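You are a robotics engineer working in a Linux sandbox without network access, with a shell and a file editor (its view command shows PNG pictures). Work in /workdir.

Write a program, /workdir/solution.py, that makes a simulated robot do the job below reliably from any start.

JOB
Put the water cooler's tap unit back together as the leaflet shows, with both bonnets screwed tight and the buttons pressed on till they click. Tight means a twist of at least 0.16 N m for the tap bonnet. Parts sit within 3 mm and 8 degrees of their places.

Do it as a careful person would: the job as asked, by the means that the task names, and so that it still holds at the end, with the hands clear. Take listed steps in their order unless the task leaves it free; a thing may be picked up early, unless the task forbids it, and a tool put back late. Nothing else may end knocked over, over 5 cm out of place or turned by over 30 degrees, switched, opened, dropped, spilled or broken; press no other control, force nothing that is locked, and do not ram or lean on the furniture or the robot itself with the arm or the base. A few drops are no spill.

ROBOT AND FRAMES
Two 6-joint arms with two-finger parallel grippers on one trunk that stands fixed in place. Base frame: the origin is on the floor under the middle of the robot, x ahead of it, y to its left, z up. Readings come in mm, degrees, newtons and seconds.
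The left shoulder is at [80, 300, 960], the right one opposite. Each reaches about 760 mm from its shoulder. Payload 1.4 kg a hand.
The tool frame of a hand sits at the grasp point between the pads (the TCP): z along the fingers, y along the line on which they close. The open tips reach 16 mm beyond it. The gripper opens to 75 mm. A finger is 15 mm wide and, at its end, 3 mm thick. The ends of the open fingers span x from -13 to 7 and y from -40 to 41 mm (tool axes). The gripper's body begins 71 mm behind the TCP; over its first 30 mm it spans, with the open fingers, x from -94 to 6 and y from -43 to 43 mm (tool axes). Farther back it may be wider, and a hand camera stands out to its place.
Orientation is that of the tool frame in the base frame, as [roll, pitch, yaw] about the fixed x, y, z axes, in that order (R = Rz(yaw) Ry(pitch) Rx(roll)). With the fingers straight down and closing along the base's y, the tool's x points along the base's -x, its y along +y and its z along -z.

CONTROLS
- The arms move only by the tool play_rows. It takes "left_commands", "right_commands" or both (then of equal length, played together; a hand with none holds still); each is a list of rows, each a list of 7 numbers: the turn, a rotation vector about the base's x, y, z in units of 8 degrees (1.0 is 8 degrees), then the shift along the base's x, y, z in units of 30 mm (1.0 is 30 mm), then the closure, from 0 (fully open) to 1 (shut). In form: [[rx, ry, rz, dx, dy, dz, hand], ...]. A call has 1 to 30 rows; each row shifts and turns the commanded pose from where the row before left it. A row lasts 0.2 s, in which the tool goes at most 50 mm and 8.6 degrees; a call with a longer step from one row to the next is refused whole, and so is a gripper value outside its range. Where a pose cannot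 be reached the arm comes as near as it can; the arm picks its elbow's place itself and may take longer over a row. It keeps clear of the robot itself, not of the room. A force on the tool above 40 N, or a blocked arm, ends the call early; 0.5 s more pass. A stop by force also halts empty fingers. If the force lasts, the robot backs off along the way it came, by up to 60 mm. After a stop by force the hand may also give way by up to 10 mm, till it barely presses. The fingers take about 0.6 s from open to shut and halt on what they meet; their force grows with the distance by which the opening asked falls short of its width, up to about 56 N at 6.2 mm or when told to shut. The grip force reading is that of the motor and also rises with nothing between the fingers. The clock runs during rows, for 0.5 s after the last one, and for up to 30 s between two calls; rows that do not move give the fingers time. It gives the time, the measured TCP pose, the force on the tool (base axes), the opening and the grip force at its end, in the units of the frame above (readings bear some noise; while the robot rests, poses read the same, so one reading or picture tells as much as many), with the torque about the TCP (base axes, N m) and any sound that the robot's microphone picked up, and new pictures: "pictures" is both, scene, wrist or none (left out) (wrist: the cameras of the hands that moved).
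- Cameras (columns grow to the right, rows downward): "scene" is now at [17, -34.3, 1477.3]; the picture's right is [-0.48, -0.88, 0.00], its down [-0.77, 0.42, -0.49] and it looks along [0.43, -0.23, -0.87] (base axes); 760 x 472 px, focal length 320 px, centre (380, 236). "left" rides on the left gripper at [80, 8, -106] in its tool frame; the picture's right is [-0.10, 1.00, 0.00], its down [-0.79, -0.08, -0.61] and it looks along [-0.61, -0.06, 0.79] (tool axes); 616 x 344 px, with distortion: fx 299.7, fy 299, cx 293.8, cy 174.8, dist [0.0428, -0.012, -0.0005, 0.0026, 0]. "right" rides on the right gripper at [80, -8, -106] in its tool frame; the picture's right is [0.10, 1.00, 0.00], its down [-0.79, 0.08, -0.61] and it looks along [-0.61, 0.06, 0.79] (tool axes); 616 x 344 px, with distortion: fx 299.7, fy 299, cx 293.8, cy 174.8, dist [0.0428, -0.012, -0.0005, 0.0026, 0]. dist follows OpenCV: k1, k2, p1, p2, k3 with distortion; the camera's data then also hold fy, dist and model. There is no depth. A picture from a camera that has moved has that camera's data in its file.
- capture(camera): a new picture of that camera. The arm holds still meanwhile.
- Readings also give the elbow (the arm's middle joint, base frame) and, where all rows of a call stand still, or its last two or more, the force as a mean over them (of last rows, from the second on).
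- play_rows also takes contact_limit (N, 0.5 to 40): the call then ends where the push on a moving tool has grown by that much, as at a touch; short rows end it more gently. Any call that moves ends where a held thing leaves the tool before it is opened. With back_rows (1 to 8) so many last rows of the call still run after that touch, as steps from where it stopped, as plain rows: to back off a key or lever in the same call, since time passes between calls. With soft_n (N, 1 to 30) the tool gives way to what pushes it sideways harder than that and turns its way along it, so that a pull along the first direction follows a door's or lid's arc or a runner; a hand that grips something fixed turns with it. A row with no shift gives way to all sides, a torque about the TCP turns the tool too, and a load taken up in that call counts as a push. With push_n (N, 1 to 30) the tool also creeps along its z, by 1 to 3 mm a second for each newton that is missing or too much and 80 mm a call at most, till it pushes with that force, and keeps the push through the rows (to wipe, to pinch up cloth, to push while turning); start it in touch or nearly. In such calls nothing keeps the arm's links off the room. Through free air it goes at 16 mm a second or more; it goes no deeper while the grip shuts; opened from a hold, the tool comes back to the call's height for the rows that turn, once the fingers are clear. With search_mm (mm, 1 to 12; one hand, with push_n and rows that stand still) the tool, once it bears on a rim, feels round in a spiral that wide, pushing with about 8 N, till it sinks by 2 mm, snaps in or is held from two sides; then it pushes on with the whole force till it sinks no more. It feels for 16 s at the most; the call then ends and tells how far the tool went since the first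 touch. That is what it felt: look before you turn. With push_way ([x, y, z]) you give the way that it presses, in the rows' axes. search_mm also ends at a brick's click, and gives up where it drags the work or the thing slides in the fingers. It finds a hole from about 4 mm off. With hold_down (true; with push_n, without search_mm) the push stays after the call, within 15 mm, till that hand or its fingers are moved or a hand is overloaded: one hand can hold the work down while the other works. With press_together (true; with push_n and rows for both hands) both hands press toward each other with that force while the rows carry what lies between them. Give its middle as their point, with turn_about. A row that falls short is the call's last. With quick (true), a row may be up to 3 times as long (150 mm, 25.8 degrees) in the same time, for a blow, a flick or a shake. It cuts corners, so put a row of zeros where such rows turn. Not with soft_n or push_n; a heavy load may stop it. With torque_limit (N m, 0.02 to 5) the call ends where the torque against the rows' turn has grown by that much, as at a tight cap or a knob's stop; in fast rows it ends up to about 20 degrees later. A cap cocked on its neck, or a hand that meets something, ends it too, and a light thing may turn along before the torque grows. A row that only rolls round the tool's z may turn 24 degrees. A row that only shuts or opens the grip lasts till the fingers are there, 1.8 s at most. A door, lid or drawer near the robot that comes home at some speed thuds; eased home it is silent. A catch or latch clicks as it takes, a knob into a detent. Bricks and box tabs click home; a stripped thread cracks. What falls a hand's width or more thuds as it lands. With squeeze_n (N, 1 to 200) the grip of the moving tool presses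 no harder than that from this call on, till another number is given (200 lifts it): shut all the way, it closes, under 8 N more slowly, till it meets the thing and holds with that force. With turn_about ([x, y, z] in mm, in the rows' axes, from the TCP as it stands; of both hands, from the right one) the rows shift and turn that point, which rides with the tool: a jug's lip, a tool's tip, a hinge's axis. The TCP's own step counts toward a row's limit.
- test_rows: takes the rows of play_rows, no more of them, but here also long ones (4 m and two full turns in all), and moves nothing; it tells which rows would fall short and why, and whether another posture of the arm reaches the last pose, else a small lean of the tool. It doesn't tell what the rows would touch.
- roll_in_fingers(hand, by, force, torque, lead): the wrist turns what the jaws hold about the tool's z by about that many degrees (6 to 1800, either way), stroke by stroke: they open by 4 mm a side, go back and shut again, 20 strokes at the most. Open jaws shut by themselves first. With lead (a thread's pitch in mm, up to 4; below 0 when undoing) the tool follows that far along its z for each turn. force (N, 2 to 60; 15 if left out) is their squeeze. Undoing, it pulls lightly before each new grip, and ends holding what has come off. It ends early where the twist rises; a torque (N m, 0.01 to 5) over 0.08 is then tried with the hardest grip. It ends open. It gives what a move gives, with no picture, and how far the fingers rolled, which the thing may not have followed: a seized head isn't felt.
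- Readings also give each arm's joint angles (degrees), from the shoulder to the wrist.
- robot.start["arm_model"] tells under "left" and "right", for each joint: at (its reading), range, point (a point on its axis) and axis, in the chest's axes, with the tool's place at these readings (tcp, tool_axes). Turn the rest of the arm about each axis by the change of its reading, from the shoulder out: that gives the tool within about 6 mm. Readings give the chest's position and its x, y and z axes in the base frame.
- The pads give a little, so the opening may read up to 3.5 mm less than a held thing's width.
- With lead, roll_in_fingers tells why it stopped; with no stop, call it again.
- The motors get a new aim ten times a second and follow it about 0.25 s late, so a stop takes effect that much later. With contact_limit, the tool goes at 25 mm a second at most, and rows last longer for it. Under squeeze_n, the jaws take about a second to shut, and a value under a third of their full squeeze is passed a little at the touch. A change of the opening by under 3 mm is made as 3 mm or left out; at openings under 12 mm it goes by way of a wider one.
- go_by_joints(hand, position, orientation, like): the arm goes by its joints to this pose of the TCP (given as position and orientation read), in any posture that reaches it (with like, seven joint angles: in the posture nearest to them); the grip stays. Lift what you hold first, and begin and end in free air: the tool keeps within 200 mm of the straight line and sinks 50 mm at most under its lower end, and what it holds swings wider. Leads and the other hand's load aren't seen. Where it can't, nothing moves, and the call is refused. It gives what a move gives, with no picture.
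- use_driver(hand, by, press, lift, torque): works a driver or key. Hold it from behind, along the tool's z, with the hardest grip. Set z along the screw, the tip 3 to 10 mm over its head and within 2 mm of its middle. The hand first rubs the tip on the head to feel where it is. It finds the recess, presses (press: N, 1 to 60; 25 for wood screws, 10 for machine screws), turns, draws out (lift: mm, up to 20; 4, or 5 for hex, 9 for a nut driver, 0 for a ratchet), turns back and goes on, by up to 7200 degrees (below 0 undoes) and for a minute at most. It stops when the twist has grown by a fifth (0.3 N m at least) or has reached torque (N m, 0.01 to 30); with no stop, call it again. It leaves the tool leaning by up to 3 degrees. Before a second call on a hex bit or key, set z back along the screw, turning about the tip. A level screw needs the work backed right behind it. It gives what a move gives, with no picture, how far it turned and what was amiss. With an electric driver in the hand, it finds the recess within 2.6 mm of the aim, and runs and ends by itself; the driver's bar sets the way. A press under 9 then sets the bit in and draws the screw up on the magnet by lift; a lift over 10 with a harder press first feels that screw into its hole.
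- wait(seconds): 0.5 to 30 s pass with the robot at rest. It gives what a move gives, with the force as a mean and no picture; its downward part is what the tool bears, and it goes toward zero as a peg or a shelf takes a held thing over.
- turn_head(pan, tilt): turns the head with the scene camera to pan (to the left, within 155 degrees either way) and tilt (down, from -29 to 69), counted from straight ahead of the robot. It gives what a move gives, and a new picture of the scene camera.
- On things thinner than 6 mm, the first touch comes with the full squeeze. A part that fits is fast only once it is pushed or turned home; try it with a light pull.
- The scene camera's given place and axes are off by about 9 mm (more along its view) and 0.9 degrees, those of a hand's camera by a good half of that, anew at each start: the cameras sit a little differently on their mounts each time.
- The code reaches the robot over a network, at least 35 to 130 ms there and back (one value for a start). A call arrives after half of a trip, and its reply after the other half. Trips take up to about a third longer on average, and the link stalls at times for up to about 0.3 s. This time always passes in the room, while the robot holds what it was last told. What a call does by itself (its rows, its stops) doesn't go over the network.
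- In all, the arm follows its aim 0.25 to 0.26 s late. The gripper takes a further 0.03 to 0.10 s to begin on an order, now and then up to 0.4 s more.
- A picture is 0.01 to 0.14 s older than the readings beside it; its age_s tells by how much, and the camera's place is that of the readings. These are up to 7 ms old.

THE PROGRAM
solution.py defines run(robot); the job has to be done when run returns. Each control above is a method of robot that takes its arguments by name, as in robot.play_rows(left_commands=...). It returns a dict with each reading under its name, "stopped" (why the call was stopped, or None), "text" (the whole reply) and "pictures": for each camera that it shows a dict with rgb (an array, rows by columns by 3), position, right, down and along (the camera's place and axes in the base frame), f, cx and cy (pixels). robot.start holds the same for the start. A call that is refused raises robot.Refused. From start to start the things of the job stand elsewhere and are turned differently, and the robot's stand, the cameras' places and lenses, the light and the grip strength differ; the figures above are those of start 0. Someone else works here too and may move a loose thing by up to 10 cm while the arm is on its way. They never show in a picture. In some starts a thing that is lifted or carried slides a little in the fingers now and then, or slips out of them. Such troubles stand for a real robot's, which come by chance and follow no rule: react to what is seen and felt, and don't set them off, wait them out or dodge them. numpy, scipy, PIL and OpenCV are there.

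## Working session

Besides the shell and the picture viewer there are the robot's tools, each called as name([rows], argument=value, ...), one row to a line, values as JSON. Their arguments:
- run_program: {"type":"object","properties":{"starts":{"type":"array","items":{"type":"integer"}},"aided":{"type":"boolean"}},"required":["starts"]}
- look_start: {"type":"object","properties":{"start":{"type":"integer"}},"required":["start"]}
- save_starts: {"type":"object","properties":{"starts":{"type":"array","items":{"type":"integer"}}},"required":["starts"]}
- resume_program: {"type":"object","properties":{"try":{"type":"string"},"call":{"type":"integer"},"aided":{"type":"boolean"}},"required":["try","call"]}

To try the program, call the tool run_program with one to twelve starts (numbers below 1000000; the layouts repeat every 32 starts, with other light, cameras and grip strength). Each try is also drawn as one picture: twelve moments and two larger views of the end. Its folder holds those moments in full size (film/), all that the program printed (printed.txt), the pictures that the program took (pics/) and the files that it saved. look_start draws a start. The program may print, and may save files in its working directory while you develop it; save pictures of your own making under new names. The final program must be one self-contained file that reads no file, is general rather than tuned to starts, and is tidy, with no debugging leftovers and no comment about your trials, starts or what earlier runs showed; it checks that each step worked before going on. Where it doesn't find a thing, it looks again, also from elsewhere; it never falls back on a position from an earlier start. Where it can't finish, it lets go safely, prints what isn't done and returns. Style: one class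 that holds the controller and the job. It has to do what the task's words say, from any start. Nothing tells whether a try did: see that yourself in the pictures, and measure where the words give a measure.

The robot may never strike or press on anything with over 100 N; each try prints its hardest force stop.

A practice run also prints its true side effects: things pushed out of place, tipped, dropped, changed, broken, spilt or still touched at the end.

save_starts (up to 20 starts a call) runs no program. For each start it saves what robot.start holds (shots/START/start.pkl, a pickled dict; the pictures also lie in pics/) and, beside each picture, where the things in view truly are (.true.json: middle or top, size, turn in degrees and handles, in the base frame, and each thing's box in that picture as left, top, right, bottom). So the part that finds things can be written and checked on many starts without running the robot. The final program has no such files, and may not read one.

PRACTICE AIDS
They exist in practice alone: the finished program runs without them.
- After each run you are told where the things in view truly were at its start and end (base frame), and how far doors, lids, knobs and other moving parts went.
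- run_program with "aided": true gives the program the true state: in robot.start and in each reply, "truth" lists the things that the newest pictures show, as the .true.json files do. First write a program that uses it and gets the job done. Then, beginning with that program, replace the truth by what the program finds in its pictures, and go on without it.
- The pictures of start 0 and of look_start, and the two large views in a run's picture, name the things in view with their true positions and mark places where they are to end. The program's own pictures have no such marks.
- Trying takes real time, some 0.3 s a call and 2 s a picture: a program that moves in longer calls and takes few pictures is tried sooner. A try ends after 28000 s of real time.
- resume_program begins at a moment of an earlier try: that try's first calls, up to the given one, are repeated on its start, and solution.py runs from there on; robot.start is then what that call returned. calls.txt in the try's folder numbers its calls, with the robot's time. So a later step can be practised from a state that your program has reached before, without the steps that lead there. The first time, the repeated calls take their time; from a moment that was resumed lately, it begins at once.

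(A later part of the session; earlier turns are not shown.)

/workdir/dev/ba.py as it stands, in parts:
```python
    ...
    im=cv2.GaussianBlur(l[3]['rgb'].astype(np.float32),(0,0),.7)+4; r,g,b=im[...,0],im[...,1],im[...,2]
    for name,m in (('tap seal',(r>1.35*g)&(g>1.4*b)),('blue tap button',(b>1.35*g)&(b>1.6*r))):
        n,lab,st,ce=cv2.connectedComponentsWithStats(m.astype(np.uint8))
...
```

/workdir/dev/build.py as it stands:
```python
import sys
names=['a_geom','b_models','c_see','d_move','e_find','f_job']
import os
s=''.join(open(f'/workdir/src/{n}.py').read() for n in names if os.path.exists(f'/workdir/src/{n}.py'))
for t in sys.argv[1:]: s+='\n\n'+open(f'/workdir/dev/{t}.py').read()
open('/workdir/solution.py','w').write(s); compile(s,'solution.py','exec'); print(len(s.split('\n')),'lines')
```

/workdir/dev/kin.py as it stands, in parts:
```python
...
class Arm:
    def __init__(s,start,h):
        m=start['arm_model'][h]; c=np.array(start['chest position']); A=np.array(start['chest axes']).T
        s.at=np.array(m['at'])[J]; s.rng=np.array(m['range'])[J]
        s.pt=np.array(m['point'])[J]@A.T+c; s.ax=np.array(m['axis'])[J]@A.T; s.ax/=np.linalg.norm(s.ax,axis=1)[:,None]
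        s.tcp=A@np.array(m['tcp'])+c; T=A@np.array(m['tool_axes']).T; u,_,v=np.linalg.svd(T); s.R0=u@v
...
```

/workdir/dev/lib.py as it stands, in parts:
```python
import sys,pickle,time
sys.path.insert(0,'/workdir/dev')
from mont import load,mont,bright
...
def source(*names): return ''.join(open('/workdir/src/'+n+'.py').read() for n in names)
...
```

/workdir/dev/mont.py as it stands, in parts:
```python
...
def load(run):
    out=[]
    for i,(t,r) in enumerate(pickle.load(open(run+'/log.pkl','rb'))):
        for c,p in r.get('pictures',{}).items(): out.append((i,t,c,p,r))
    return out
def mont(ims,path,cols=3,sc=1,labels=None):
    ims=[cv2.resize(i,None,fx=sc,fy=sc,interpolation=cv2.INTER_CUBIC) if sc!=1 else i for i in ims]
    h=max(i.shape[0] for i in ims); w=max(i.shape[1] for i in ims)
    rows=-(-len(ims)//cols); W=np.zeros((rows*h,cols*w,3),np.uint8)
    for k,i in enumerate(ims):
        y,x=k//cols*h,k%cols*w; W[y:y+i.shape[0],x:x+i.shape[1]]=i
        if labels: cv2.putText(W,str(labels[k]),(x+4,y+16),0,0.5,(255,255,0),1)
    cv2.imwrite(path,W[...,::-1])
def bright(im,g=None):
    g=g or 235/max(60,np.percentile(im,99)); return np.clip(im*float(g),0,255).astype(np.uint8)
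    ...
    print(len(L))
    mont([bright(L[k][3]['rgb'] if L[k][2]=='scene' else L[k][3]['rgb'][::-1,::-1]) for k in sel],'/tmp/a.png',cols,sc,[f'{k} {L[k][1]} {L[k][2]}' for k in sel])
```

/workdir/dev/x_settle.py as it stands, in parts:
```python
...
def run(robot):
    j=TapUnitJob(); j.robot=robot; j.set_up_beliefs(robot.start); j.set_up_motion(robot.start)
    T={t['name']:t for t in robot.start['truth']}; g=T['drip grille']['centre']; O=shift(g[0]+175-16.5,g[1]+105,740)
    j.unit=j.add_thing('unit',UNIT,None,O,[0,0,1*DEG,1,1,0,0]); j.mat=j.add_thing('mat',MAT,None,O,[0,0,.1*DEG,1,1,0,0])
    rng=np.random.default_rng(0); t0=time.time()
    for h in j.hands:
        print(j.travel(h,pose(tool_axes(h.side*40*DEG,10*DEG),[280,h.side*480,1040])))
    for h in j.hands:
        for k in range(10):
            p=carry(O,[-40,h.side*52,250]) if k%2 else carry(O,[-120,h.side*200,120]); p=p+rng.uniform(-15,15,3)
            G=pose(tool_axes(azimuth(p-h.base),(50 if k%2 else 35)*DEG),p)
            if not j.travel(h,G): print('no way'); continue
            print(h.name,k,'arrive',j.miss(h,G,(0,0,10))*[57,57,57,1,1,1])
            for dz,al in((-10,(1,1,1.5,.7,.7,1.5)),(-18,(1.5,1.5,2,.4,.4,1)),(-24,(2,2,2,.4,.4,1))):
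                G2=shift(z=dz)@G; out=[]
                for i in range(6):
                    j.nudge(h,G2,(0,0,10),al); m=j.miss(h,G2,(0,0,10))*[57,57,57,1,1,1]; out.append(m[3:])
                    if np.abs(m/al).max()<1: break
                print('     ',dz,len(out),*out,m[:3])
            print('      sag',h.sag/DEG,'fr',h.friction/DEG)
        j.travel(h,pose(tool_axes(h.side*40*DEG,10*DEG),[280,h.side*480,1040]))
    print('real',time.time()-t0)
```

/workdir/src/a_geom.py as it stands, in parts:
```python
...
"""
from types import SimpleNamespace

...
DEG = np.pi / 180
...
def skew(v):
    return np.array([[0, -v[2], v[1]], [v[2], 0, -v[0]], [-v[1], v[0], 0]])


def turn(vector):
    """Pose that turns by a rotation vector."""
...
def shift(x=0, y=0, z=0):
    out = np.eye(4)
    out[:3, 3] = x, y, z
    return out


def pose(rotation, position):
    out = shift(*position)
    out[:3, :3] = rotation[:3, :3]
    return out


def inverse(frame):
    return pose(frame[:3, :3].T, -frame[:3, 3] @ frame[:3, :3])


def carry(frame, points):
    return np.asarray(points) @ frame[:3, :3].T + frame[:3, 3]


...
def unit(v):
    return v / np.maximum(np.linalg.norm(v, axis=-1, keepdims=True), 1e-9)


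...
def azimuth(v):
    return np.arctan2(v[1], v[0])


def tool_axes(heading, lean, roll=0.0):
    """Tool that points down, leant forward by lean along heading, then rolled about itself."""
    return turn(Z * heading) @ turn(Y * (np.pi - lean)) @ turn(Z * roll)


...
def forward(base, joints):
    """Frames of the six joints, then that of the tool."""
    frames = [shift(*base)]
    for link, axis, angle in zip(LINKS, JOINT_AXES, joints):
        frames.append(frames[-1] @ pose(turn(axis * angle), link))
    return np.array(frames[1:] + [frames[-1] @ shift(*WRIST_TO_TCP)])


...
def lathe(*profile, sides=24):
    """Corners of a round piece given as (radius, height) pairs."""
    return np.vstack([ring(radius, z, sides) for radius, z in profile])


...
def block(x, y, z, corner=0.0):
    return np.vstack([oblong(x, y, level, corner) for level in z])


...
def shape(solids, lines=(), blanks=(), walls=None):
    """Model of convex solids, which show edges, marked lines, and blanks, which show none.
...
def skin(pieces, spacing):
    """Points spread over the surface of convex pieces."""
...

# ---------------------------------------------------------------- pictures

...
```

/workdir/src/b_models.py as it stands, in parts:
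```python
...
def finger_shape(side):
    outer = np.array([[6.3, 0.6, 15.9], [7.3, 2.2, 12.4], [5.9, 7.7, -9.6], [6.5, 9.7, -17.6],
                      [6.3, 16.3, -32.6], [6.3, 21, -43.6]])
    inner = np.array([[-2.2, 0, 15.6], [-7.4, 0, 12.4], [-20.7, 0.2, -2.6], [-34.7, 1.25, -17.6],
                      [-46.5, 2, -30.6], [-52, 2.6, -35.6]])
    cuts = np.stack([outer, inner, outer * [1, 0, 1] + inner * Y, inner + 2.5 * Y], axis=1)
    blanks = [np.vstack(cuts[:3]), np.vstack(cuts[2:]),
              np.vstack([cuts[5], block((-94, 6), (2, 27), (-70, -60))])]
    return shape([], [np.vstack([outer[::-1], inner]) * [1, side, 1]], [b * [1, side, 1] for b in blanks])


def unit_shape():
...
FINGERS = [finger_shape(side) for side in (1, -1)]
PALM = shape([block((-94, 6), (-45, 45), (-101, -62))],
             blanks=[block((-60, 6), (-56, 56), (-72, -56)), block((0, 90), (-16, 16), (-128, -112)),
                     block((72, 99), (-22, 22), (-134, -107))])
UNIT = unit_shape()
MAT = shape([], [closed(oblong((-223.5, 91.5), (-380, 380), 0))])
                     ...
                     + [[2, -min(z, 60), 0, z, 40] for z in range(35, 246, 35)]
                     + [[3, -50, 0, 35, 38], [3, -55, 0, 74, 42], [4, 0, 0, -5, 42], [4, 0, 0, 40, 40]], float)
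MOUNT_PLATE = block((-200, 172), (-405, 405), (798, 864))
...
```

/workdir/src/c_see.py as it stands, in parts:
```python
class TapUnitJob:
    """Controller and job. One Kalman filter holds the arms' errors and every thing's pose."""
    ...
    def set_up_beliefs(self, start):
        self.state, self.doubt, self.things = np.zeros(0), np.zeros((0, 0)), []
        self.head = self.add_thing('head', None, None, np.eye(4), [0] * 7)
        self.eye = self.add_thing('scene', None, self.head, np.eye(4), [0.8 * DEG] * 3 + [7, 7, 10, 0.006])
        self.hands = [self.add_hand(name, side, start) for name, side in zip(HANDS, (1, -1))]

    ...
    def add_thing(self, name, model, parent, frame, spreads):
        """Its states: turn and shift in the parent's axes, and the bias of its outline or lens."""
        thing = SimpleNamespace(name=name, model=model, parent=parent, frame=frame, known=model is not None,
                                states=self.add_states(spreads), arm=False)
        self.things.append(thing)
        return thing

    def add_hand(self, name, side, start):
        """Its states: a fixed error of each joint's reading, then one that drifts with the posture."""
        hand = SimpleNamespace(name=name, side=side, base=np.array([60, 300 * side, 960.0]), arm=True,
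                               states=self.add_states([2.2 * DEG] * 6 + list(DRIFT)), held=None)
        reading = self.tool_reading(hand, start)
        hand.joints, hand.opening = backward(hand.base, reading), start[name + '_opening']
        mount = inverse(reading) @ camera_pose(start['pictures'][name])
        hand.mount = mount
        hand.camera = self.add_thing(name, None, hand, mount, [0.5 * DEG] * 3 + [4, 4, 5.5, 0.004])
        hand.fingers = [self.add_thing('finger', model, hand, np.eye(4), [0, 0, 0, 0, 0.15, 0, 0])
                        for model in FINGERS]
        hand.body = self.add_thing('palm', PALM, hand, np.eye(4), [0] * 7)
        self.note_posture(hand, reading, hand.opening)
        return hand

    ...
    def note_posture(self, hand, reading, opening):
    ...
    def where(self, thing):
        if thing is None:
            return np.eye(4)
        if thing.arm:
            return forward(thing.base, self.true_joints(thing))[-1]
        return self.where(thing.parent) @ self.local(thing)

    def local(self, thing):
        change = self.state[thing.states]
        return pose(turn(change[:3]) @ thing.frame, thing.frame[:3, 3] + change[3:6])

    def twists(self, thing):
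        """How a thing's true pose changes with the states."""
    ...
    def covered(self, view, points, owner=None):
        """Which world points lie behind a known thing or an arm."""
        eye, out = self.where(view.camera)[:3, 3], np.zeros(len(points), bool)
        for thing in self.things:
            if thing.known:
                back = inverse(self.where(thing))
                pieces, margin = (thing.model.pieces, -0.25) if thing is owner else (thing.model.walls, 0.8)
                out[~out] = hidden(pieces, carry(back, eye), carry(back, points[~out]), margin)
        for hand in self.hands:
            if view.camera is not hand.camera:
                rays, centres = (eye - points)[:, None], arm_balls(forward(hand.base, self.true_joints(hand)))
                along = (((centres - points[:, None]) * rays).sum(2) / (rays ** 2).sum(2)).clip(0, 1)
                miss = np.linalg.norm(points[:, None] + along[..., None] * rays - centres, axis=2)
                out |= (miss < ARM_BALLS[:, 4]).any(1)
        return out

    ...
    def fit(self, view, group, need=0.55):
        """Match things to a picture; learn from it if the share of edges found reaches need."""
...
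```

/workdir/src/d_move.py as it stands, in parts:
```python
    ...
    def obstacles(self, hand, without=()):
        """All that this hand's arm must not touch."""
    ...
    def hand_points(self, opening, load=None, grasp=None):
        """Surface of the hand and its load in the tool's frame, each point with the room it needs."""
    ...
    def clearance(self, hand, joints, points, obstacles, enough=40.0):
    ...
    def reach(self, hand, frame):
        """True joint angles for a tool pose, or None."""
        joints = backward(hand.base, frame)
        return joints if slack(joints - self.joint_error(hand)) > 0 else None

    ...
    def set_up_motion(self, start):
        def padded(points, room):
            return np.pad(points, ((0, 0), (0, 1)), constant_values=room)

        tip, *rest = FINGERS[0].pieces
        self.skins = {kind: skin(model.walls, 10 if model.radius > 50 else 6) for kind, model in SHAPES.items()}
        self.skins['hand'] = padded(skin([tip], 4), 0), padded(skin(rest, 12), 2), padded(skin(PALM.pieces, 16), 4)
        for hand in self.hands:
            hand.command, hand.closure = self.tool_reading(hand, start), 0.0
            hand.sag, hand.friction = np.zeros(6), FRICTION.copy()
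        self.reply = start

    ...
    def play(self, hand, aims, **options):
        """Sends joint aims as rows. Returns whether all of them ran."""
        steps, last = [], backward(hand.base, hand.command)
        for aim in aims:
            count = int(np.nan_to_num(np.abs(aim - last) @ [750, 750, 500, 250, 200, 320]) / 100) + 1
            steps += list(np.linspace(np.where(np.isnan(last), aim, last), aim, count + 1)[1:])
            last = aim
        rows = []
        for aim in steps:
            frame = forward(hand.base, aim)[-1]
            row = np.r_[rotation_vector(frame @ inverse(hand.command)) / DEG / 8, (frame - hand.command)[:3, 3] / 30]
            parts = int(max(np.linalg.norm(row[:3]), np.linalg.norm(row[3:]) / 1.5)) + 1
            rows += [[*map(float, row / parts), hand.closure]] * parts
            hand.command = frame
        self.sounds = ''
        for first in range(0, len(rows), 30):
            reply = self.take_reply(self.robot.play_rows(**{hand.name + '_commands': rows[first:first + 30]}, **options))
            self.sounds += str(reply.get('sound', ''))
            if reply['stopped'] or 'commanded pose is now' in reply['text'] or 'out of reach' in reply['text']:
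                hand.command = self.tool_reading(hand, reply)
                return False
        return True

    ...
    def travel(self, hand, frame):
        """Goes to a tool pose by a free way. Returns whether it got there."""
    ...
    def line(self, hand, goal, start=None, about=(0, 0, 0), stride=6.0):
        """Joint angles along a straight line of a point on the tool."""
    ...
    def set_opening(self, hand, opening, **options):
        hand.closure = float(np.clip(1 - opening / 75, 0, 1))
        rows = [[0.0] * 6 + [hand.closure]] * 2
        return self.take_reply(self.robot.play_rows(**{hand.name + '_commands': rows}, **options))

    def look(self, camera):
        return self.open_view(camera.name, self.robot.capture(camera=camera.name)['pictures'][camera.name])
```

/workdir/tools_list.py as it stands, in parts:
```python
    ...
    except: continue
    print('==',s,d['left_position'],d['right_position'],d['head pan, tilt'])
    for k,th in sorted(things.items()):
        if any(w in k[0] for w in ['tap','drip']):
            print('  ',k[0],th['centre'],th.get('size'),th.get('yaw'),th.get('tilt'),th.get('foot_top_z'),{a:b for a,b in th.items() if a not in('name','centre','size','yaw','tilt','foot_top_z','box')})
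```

```bash
cd /workdir; cat > dev/x_dev.py <<'E'
import pickle,time,os,sys,traceback
np.set_printoptions(precision=2,suppress=True,linewidth=200)
NAMES={'drip pan':'pan','drip float':'float','drip grille':'grille','tap seal':'seal','tap plunger':'plunger','tap spring':'spring','tap bonnet':'bonnet','blue tap button':'blue','grey tap button':'grey','cooler tap unit':'unit'}
class Wrap:
    def __init__(s,robot,n=0): s.r=robot; s.start=robot.start; s.Refused=robot.Refused; s.n=n; s.truth=list(robot.start.get('truth',[])); s.log=[]; s.last=robot.start
    def __getattr__(s,k):
        f=getattr(s.r,k)
        def g(**a):
            r=f(**a); s.n+=1
            if r.get('truth') and r.get('pictures'): s.truth=r['truth']
            if 'time_s' in r: s.last=r
            s.log.append((s.n,k,{q:v for q,v in a.items() if 'commands' not in q},{q:v for q,v in r.items() if q not in('pictures','arm_model')}))
            odd=[l for l in r.get('text','').split('\n') if l and not l.startswith(('left','right','time_s','chest','head pan','taken','truth'))]
            if odd and k!='capture': print('      #%d'%s.n,' | '.join(odd)[:300])
            return r
        return g
class Dev(TapUnitJob):
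    fits=None; shots=None; note=''
    def open_view(s,name,picture):
        v=super().open_view(name,picture); v.fits=[]; v.n=s.robot.n if hasattr(s,'robot') else 0; v.note=s.note
        if s.shots is None: s.shots=[]
        s.flush(); s.shots.append(v)
        if KEEP: pickle.dump(dict(name=name,picture=picture,job=s.freeze(),truth=s.robot.truth,note=s.note),open('v%04d.pkl'%v.n,'wb'))
        return v
    def flush(s,keep=2):
        while s.shots and len(s.shots)>keep:
            v=s.shots.pop(0); g=235/max(60,np.percentile(v.rgb,99))
            im=cv2.resize(np.clip(v.rgb*float(g),0,255).astype(np.uint8),None,fx=2,fy=2,interpolation=cv2.INTER_CUBIC)
            for pixels,normals,offsets,left,strength,ok in v.fits:
                for p,n,o,l,st in zip(pixels,normals,offsets,left,strength):
                    c=(0,255,0) if abs(l)<.8 and st>1.6 else (255,0,255) if st>1.6 else (255,160,0)
                    u=((p+n*(o-l)+.5)*2-.5); cv2.circle(im,tuple((u*8).astype(int).tolist()),7,c,-1,cv2.LINE_AA,3)
            if v.camera.name!='scene': im=np.ascontiguousarray(im[::-1,::-1])
            cv2.putText(im,'%d %s %s %s'%(v.n,v.camera.name,v.note,' '.join(f[-1] for f in v.fits))[:110],(6,24),0,.7,(255,255,0),2)
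            cv2.imwrite('o%04d.jpg'%v.n,im[...,::-1],[1,88])
    def report_fit(s,view,group,pixels,normals,offsets,left,strength,support):
        view.fits.append((pixels,normals,offsets,left,strength,'%s:%.2f'%(group[0].name[:4],support)))
    def freeze(s):
        return pickle.dumps({k:v for k,v in vars(s).items() if k not in('robot','shots','reply','skins')})
    def checkpoint(s,tag):
        open('ck_%s.pkl'%tag,'wb').write(pickle.dumps((s.robot.n,s.freeze()))); print('CHECKPOINT',tag,'call',s.robot.n,'t',s.robot.last.get('time_s'))
    def sd(s,thing,rel=None,at=(0,0,0)):
        J=s.twists(thing)-s.twists(rel); p=carry(s.where(thing),at); J=np.vstack([J[:3]/DEG,J[3:]-skew(p)@J[:3]]); return np.sqrt(np.diag(J@s.doubt@J.T).clip(0))
def truth_frame(t):
    k=NAMES[t['name']]; c=np.array(t['centre'],float); yaw=t.get('yaw',0)*DEG
    if k=='unit': return shift(c[0]-16.5,c[1],740)
    if k=='bonnet' and abs(t.get('tilt',0))>45: return shift(*c)@turn(Z*yaw)@turn(-Y*np.pi/2)@shift(z=-23)
    return shift(c[0],c[1],t['foot_top_z'][0])@turn(Z*(yaw+np.pi/2)*(k in('pan','grille')))
KEEP=False
def thaw(robot,path):
    n,b=pickle.loads(open(path,'rb').read()); j=Dev.__new__(Dev); j.robot=Wrap(robot,n); vars(j).update(pickle.loads(b))
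    hands=j.hands; j.hands=[]; j.set_up_motion(robot.start); j.hands=hands
    return j
E
cat >> src/d_move.py <<'E'

    def viewpoints(self, hand, target, distance, leans, swings, rolls=(0,)):
        """Tool poses within reach that show the target just clear of the fingers, with the line of sight."""
        camera = self.local(hand.camera)
        ray = camera[:3, :3] @ unit(np.array([0, -0.18, 1]))
        for lean, swing, roll in product(leans, swings, rolls):
            axes = tool_axes(azimuth(target - hand.base) + swing * DEG, lean * DEG, roll * DEG)
            frame = pose(axes, target - carry(axes, camera[:3, 3] + distance * ray))
            joints = self.reach(hand, frame)
            if joints is not None:
                yield frame, joints, carry(axes, ray)
E
sed -i 's/^from types import SimpleNamespace/from itertools import product\nfrom types import SimpleNamespace/' src/a_geom.py
cat > dev/x_grip.py <<'E'
KEEP=True
def run(robot):
    j=Dev(); j.robot=Wrap(robot); j.set_up_beliefs(robot.start); j.set_up_motion(robot.start)
    T={t['name']:t for t in robot.start['truth']}; g=T['drip grille']['centre']; O=shift(g[0]+175-16.5,g[1]+105,740)
    j.unit=j.add_thing('unit',UNIT,None,O,[0,0,1*DEG,1,1,0,0]); j.mat=j.add_thing('mat',MAT,None,O,[0,0,.1*DEG,1,1,0,0])
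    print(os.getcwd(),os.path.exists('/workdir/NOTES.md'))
    for h in j.hands:
        print(j.travel(h,pose(tool_axes(h.side*40*DEG,10*DEG),[280,h.side*480,1040])))
    L,R=j.hands
    for h in j.hands:
        for lean,sw in((10,0),(35,20),(35,-20)):
            for f,q,ray in j.viewpoints(h,carry(O,[0,0,90]),380,[lean],[sw]):
                if j.travel(h,f):
                    v=j.look(h.camera); print(j.fit(v,h.fingers),j.fit(v,[j.unit,j.mat]))
        j.travel(h,pose(tool_axes(h.side*40*DEG,10*DEG),[280,h.side*480,1040]))
    for opening in (75,14):
      j.set_opening(R,opening)
      for head,lean,roll in((0,60,0),(0,60,90),(0,60,-90),(70,85,0)):
        G=pose(tool_axes(head*DEG,lean*DEG,roll*DEG),[450,-130,1000])
        if not j.travel(R,G): print('no R',head,lean,roll); continue
        c=carry(j.where(R),[-30,0,-70]); ob=j.obstacles(L); pts=j.hand_points(75); best=[]
        for f,q,ray in j.viewpoints(L,c,270,range(-10,91,10),range(-60,61,10)):
            if j.clearance(L,q,pts,ob)>30: best.append((ray,f))
        A=j.where(R)[:3,:3]
        used=[]
        for want in (A[:,1],-A[:,1],A[:,0],-A[:,0],-A[:,2]):
            ray,f=max(best,key=lambda b:b[0]@want)
            if ray@want>.85 and j.travel(L,f):
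                j.note='%d %d %d'%(head,lean,roll); v=j.look(L.camera); print(j.note,ray@A,j.fit(v,[R.body]+R.fingers,need=2))
        j.travel(L,pose(tool_axes(40*DEG,10*DEG),[280,480,1040]))
    j.flush(0)
E
python3 dev/build.py x_dev x_grip
```

```text
985 lines
```

run_program(starts=[3], aided=true)

```text
start 3: the program ran to its end; ended at 208 s after 58 calls; force stops 0; side effects: none; picture: runs/010_start3/film.png
truly, at the start (base frame, mm): tap seal middle [509.0, 278.0, 751.0], turned 88.0 degrees; tap plunger middle [447.0, 260.0, 766.0], turned -39.0 degrees; tap spring middle [539.0, 167.0, 748.0], turned 172.0 degrees; tap seal middle [427.0, -245.0, 751.0], turned 59.0 degrees; tap plunger middle [633.0, -215.0, 766.0], turned 75.0 degrees; tap spring middle [675.0, -185.0, 748.0], turned 22.0 degrees; drip pan middle [436.0, 57.0, 752.0], turned 44.0 degrees; drip float middle [691.0, -294.0, 752.0], turned -91.0 degrees; drip grille middle [435.0, -125.0, 755.0], turned -90.0 degrees; tap bonnet middle [607.0, 260.0, 757.0], turned -90.0 degrees; blue tap button middle [646.0, 144.0, 748.0], turned 122.0 degrees; tap bonnet middle [368.0, -287.0, 757.0], turned 39.0 degrees; grey tap button middle [524.0, -151.0, 748.0], turned -98.0 degrees; yellow lead middle [318.0, 525.0, 743.0]; cup tube middle [458.0, -515.0, 805.0], turned -90.0 degrees; yellow plug middle [439.0, 477.0, 745.0], turned -90.0 degrees
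truly, at the end (base frame, mm): tap seal middle [509.0, 278.0, 751.0], turned 88.0 degrees; tap plunger middle [447.0, 260.0, 766.0], turned -39.0 degrees; tap spring middle [539.0, 167.0, 748.0], turned 172.0 degrees; tap seal middle [427.0, -245.0, 751.0], turned 59.0 degrees; drip pan middle [436.0, 57.0, 752.0], turned 44.0 degrees; drip grille middle [435.0, -125.0, 755.0], turned -90.0 degrees; tap bonnet middle [607.0, 260.0, 757.0], turned -90.0 degrees; blue tap button middle [646.0, 144.0, 748.0], turned 122.0 degrees; tap bonnet middle [368.0, -287.0, 757.0], turned 39.0 degrees; grey tap button middle [524.0, -151.0, 748.0], turned -98.0 degrees; cooler tap unit middle [610.0, -20.0, 829.0], turned -90.0 degrees; yellow lead middle [318.0, 525.0, 743.0]; yellow plug middle [439.0, 477.0, 745.0], turned -90.0 degrees; yellow plug middle [439.0, 573.0, 745.0], turned -90.0 degrees; tap unit leaflet middle [794.0, -20.0, 973.0], turned -90.0 degrees; green plug middle [437.0, 637.0, 745.0], turned -90.0 degrees
/workdir/runs/010_start3 True
True
True
None None
None None
None None
None None
0 60 0 [ 0.08 -1.   -0.04] None
0 60 90 [-0.91  0.11 -0.39] None
0 60 -90 [ 1.    0.07 -0.02] None
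70 85 0 [ 0.05 -0.99 -0.1 ] None
70 85 0 [-0.04 -0.07 -1.  ] None
0 60 0 [ 0.08 -1.   -0.04] None
0 60 90 [-0.91  0.12 -0.39] None
0 60 -90 [ 1.    0.07 -0.02] None
70 85 0 [ 0.05 -0.99 -0.09] None
70 85 0 [-0.04 -0.07 -1.  ] None
```

```bash
cd /workdir; cat > dev/om.py <<'E'
"""montage of overlay jpgs: om.py run 'n1,n2,...|a:b' cols scale [crop x0,y0,x1,y1]"""
import sys,glob,cv2,numpy as np
run=glob.glob('/workdir/runs/'+sys.argv[1]+'*')[0]; F=sorted(glob.glob(run+'/o*.jpg')); N=[int(f[-8:-4]) for f in F]
a=sys.argv[2]
if ':' in a: lo,hi=[int(v) for v in a.split(':')]; sel=[f for f,n in zip(F,N) if lo<=n<=hi]
else: sel=[F[N.index(int(v))] for v in a.split(',') if v]
cols=int(sys.argv[3]) if len(sys.argv)>3 else 3; sc=float(sys.argv[4]) if len(sys.argv)>4 else .4
ims=[]
for f in sel:
    im=cv2.imread(f)
    if len(sys.argv)>5:
        x0,y0,x1,y1=[int(v) for v in sys.argv[5].split(',')]; im=im[y0:y1,x0:x1].copy(); cv2.putText(im,f[-8:-4],(4,22),0,.7,(0,255,255),2)
    ims.append(cv2.resize(im,None,fx=sc,fy=sc,interpolation=cv2.INTER_AREA if sc<1 else cv2.INTER_CUBIC))
h=max(i.shape[0] for i in ims); w=max(i.shape[1] for i in ims); W=np.zeros((-(-len(ims)//cols)*h,cols*w,3),np.uint8)
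for k,i in enumerate(ims): W[k//cols*h:k//cols*h+i.shape[0],k%cols*w:k%cols*w+i.shape[1]]=i
cv2.imwrite('/tmp/a.png',W); print(N if len(N)<60 else len(N),W.shape)
E
python3 dev/om.py 010 0:99 3 0.42
```

```text
[4, 6, 9, 11, 16, 20, 25, 30, 33, 39, 43, 48, 53, 56] (1445, 1551, 3)
```

View /tmp/a.png

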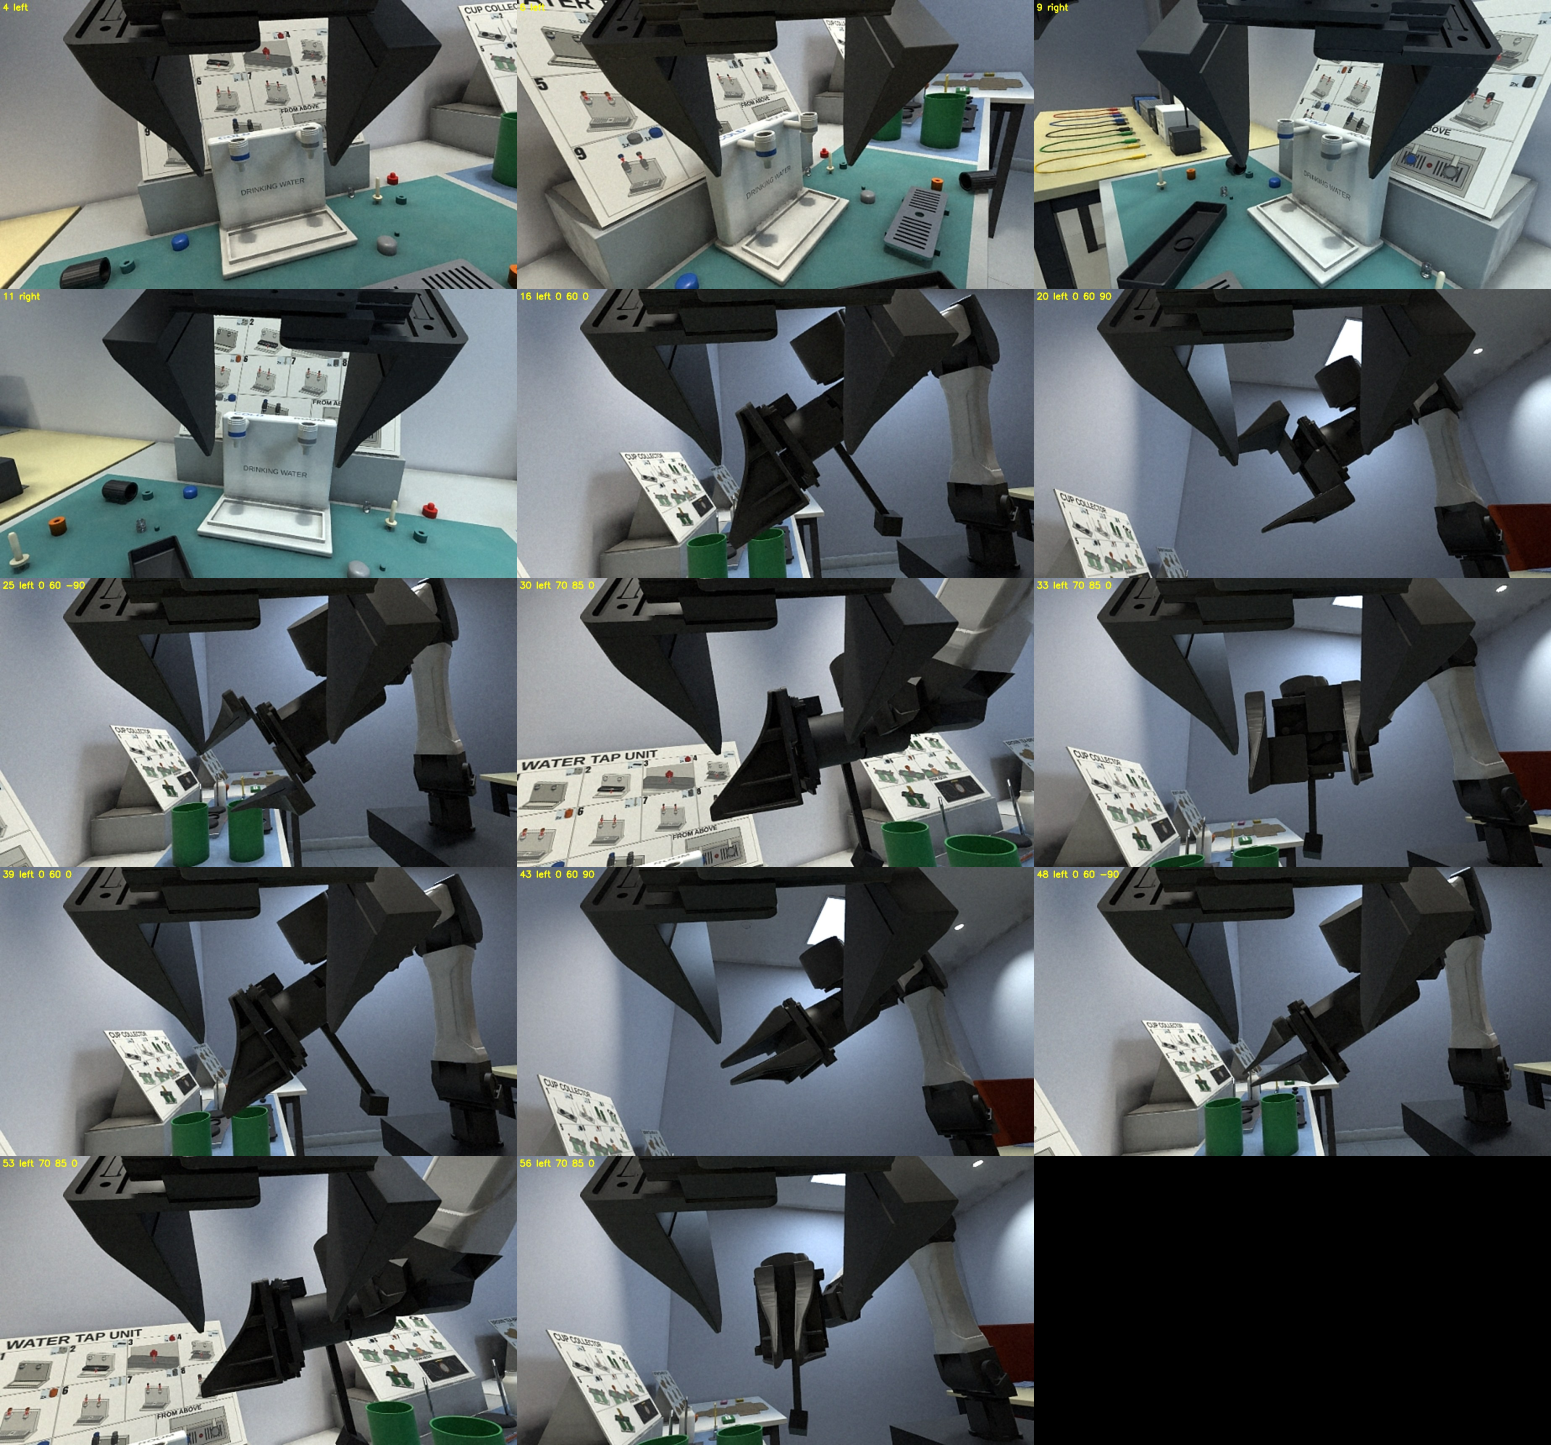

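```bash
cd /workdir; python3 - <<'E'
import re
s=open('src/c_see.py').read()
s=s.replace("""            if thing.known:
                back = inverse(self.where(thing))
                pieces, margin = (thing.model.pieces, -0.25) if thing is owner else (thing.model.walls, 0.8)
""","""            if thing.known and not (thing.model is STALK and thing.parent is view.camera.parent):
                back = inverse(self.where(thing))
                pieces, margin = (thing.model.pieces, -0.25) if thing is owner else (thing.model.walls, 0.8)
""")
s=s.replace("""        hand.body = self.add_thing('palm', PALM, hand, np.eye(4), [0] * 7)
""","""        for model in (PALM, STALK):
            self.add_thing('body', model, hand, np.eye(4), [0] * 7)
""")
open('src/c_see.py','w').write(s)
s=open('src/b_models.py').read()
a=s.index("PALM = shape"); b=s.index("UNIT = unit_shape()")
s=s[:a]+"""PALM = shape([], [], [block((-94, 6), (-45, 45), (-101, -62))])
STALK = shape([], [], [block((0, 90), (-16, 16), (-128, -112)), block((72, 99), (-22, 22), (-134, -107))])
"""+s[b:]
open('src/b_models.py','w').write(s)
E
cat >> dev/lib.py <<'E'
def job_source(*extra):
    import os
    return source(*[n for n in ['a_geom','b_models','c_see','d_move','e_find','f_job'] if os.path.exists(f'/workdir/src/{n}.py')])+'\n'+''.join(open('/workdir/dev/'+e+'.py').read() for e in ('x_dev',)+extra)
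E
cat > /tmp/g.py <<'E'
import sys; sys.path.insert(0,'/workdir/dev')
from lib import *
exec(job_source())
st=pickle.load(open('/workdir/shots/3/start.pkl','rb'))
class R: start=st; Refused=Exception
j=Dev(); j.robot=Wrap(R); j.set_up_beliefs(st)
O=shift(593.5,-20,740)
j.unit=j.add_thing('unit',UNIT,None,O,[0,0,1*DEG,1,1,0,0]); j.mat=j.add_thing('mat',MAT,None,O,[0,0,.1*DEG,1,1,0,0])
ims=[]
for n in [4, 6, 9, 11, 16, 20, 25, 30, 33, 39, 43, 48, 53, 56]:
    d=pickle.load(open('/workdir/runs/010_start3/v%04d.pkl'%n,'rb')); old=pickle.loads(d['job'])
    for h,o in zip(j.hands,old['hands']): j.note_posture(h,forward(h.base,o.joints)[-1],o.opening)
    v=TapUnitJob.open_view(j,d['name'],d['picture']); v.fits=[]; h=v.camera.parent; Rr=j.hands[1]
    if n<12: print(j.fit(v,h.fingers),j.fit(v,[j.unit,j.mat])); continue
    print(n,j.fit(v,Rr.fingers,need=.4))
    A=j.where(Rr); ray=inverse(A)[:3,:3]@unit(carry(A,[-40,0,-60])-j.where(v.camera)[:3,3]); ax=np.abs(ray).argmax()
    if n not in (30,53,20,25,48,33,56): continue
    s=3; 
    if ax==1: u,w=np.meshgrid(np.arange(-200,30,1/s),np.arange(-110,110,1/s)); P=np.dstack([w,0*u-np.sign(ray[1])*(Rr.opening/2+5)*(n==53),u])
    if ax==0: u,w=np.meshgrid(np.arange(-200,30,1/s),np.arange(-110,110,1/s)); P=np.dstack([0*u+(6 if ray[0]<0 else -80),w,u])
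    if ax==2: u,w=np.meshgrid(np.arange(-120,110,1/s),np.arange(-110,110,1/s)); P=np.dstack([w,u,0*u-68])
    px=j.pixels(v,carry(A,P.reshape(-1,3))).reshape(*u.shape,2).astype(np.float32)
    im=cv2.remap((255*(v.rgb/255.)**.5).astype(np.uint8),px,None,cv2.INTER_CUBIC)
    for g in range(-200,121,20):
        x=int((g-u[0,0])*s); y=int((g-w[0,0])*s)
        cv2.line(im,(x,0),(x,2000),(0,200,0),1); cv2.putText(im,str(g),(x+1,12),0,.35,(255,255,0),1)
        cv2.line(im,(0,y),(2000,y),(0,200,0),1); cv2.putText(im,str(g),(0,y-1),0,.35,(255,255,0),1)
    cv2.putText(im,'%d op %.0f eye %s'%(n,Rr.opening,carry(inverse(A),j.where(v.camera)[:3,3]).round()),(40,640),0,.6,(255,0,0),2)
    ims.append((n,im))
D=dict(ims); mont([D[k] for k in (53,25,20,56)],'/tmp/a.png',2)
E
python3 /tmp/g.py
```

```text
Traceback (most recent call last):
  File "/tmp/g.py", line 3, in <module>
    exec(job_source())
    ~~~~^^^^^^^^^^^^^^
  File "<string>", line 408, in <module>
  File "<string>", line 186, in shape
ValueError: need at least one array to concatenate
```

View /tmp/a.png

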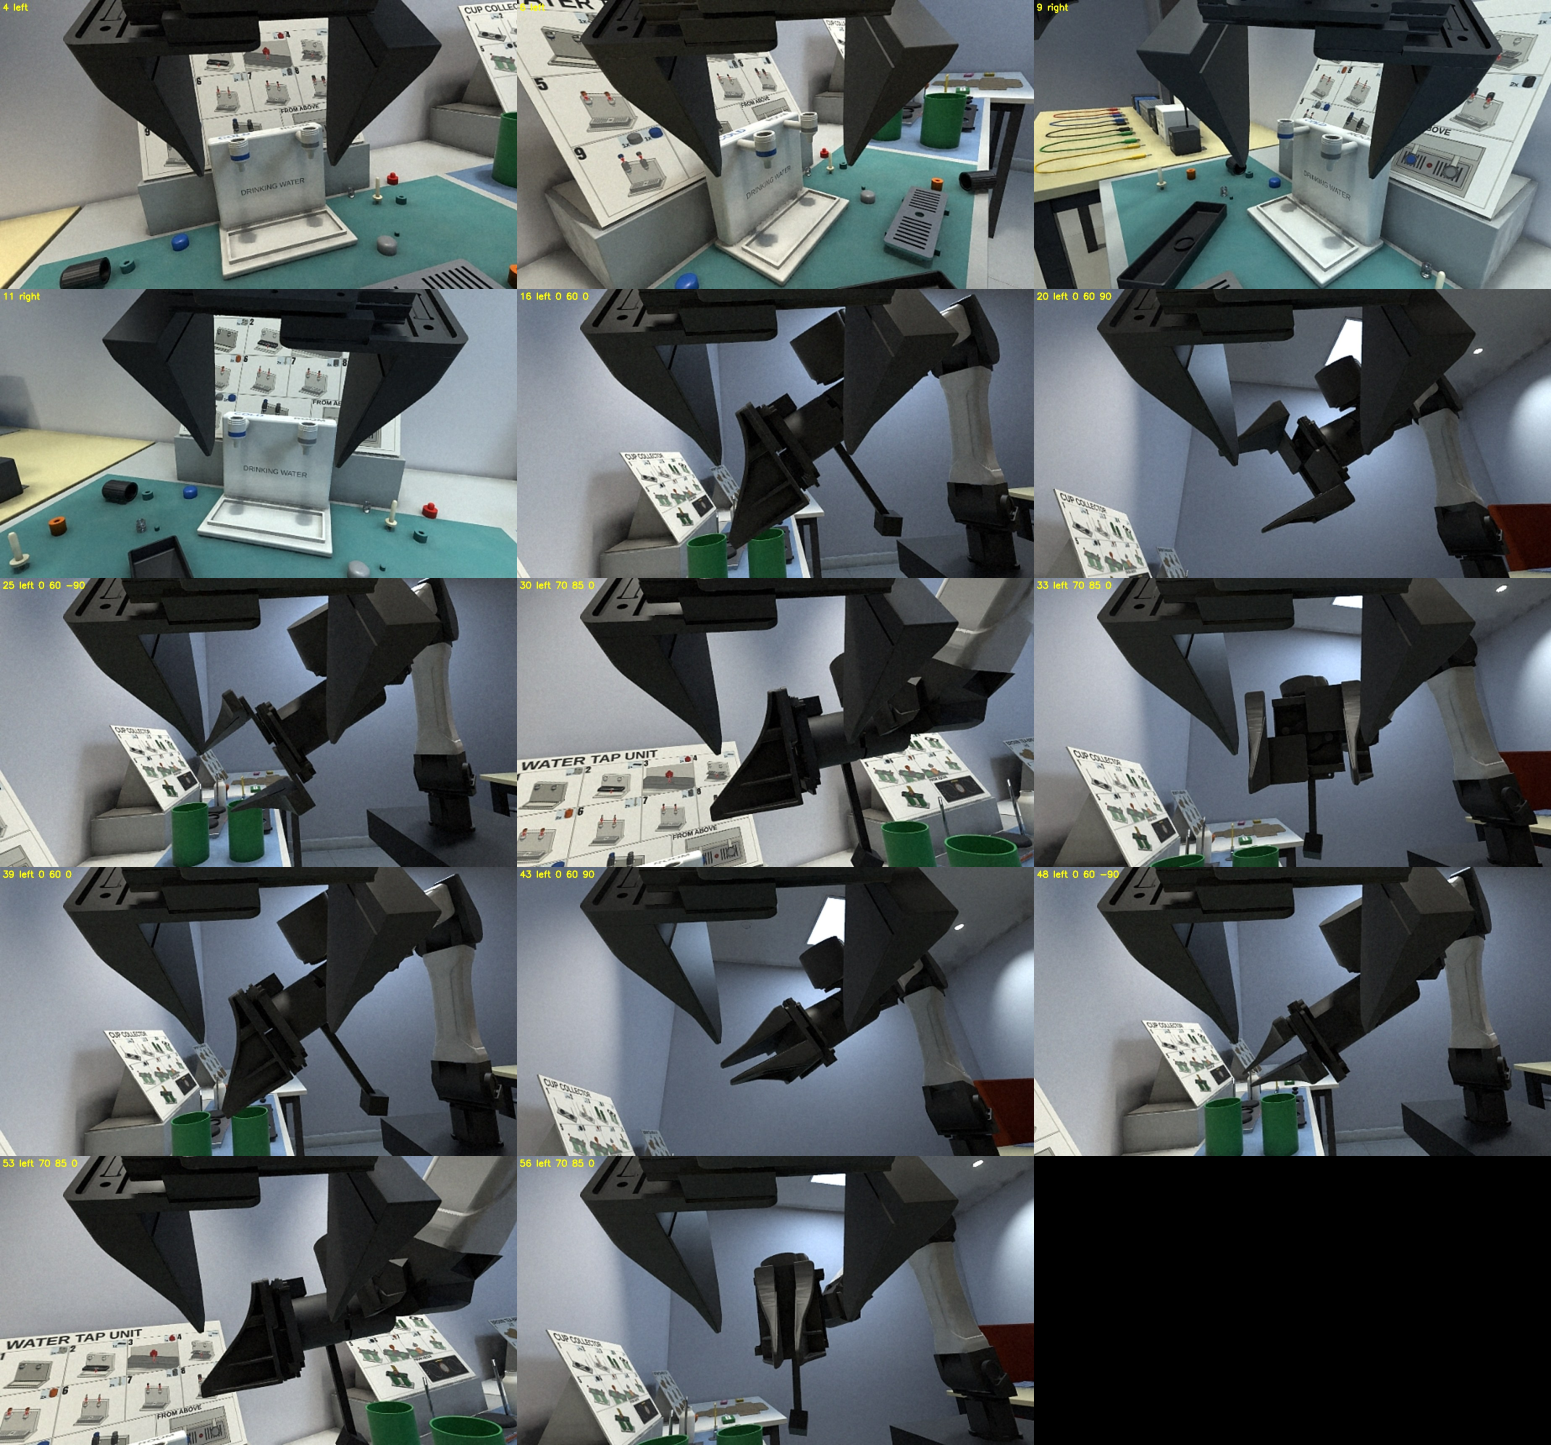

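```bash
cd /workdir; rm /tmp/a.png; sed -i 's/PALM = shape(\[\], \[\], \(.*\))$/PALM = shape(\1)/; s/STALK = shape(\[\], \[\], \(.*\))$/STALK = shape(\1)/' src/b_models.py; grep -n "PALM\|STALK" src/b_models.py; python3 /tmp/g.py
```

```text
52:PALM = shape([block((-94, 6), (-45, 45), (-101, -62))])
53:STALK = shape([block((0, 90), (-16, 16), (-128, -112)), block((72, 99), (-22, 22), (-134, -107))])
0.9845360824742269 0.8884120171673819
0.96875 0.9078341013824884
0.9679144385026738 0.8860465116279069
0.9781420765027322 0.8832599118942731
16 0.7
20 0.8
25 0.9090909090909091
30 0.9302325581395349
33 0.8857142857142857
39 0.825
43 0.8372093023255814
48 0.7894736842105263
53 0.9285714285714286
56 0.9146341463414634
```

View /tmp/a.png

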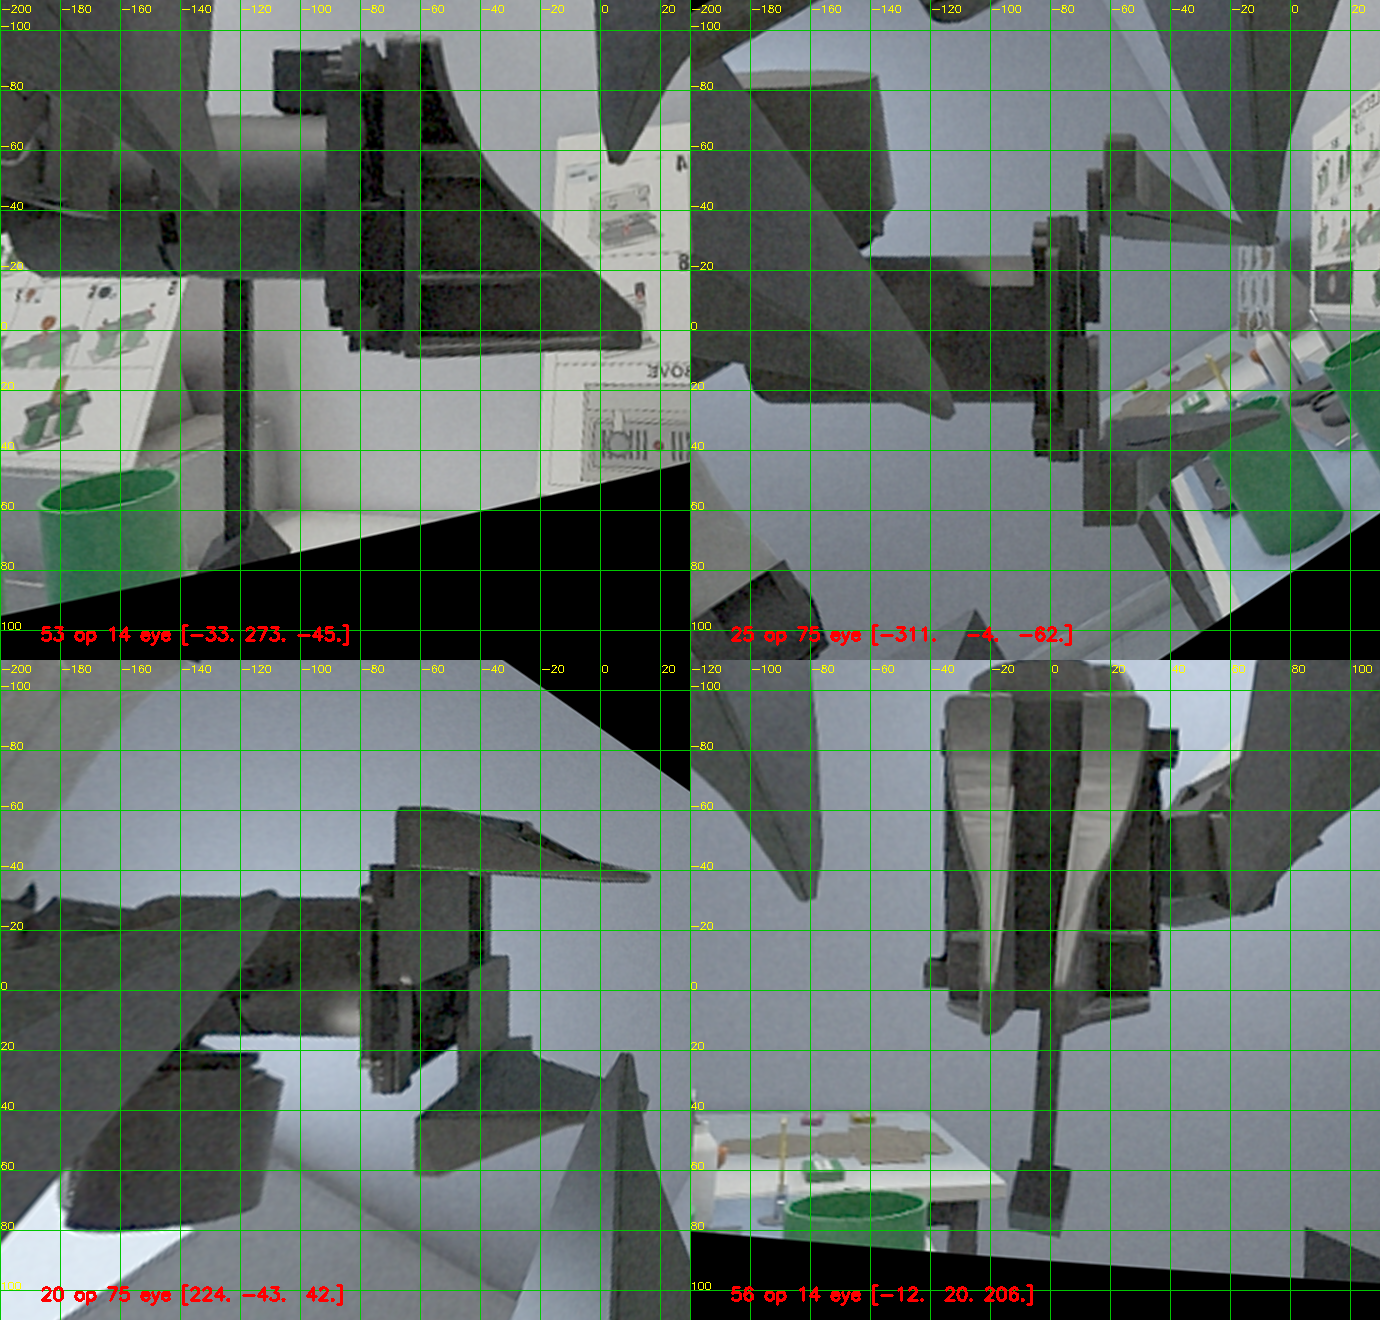

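```bash
cd /workdir; rm /tmp/a.png; python3 - <<'E'
s=open('src/b_models.py').read()
a=s.index("PALM = shape"); b=s.index("UNIT = unit_shape()")
s=s[:a]+"""PALM = shape([block((-94, 6), (-37, 37), (-91, -66)), block((-87, -1), (-43, 43), (-91, -71)),
              block((-93, -70), (-15, 15), (-109, -91)), lathe((28, -150), (28, -91), sides=12) - 44 * X])
STALK = shape([block((-17, 72), (-12, 12), (-126, -115)),
               np.array([[x, y, z] for x, z in ((80, -103), (98, -118), (85, -134), (67, -120)) for y in (-21, 21)], float)])
"""+s[b:]
s=s.replace("block((-94, 6), (2, 27), (-70, -60))","block((-94, 6.5), (2, 25.5), (-71, -53))")
s=s.replace("[4, 0, 0, -5, 42], [4, 0, 0, 40, 40]]","[4, 0, 0, -5, 42], [4, 0, 0, 30, 30]]")
open('src/b_models.py','w').write(s)
s=open('src/d_move.py').read()
s=s.replace("padded(skin(rest, 12), 2), padded(skin(PALM.pieces, 16), 4)","padded(skin(rest, 10), 1), padded(skin(PALM.pieces + STALK.pieces, 12), 2)")
open('src/d_move.py','w').write(s)
E
python3 - <<'E'
import sys; sys.path.insert(0,'/workdir/dev')
from mont import *
L=load('/workdir/runs/006_start13'); print([(k,l[1]) for k,l in enumerate(L)][17:])
E
```

```text
[(17, 'seal'), (18, 'seal'), (19, 'seal'), (20, 'bonnet'), (21, 'bonnet'), (22, 'bonnet'), (23, 'bonnet'), (24, 'pan'), (25, 'pan'), (26, 'pan'), (27, 'pan'), (28, 'pan'), (29, 'float'), (30, 'float'), (31, 'float'), (32, 'float'), (33, 'float'), (34, 'greybtn'), (35, 'greybtn'), (36, 'greybtn'), (37, 'greybtn'), (38, 'greybtn'), (39, 'plunger'), (40, 'plunger'), (41, 'plunger'), (42, 'plunger'), (43, 'plunger'), (44, 'bonnet'), (45, 'bonnet'), (46, 'bonnet'), (47, 'bonnet'), (48, 'grille'), (49, 'grille'), (50, 'grille'), (51, 'grille'), (52, 'grille'), (53, 'gripper'), (54, 'gripper'), (55, 'gripper'), (56, 'gripper'),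 (57, 'closed'), (58, 'gripper')]
```

```bash
cd /workdir; python3 - <<'E'
import sys; sys.path.insert(0,'/workdir/dev')
from mont import *
L=load('/workdir/runs/006_start13')
ims=[(255*(bright(L[k][3]['rgb'][::-1,::-1])/255.)**.6).astype(np.uint8)[130:,90:560] for k in (25,26,49,50,51,22)]
mont(ims,'/tmp/a.png',2,1.6)
E
```

```text
(no output)
```

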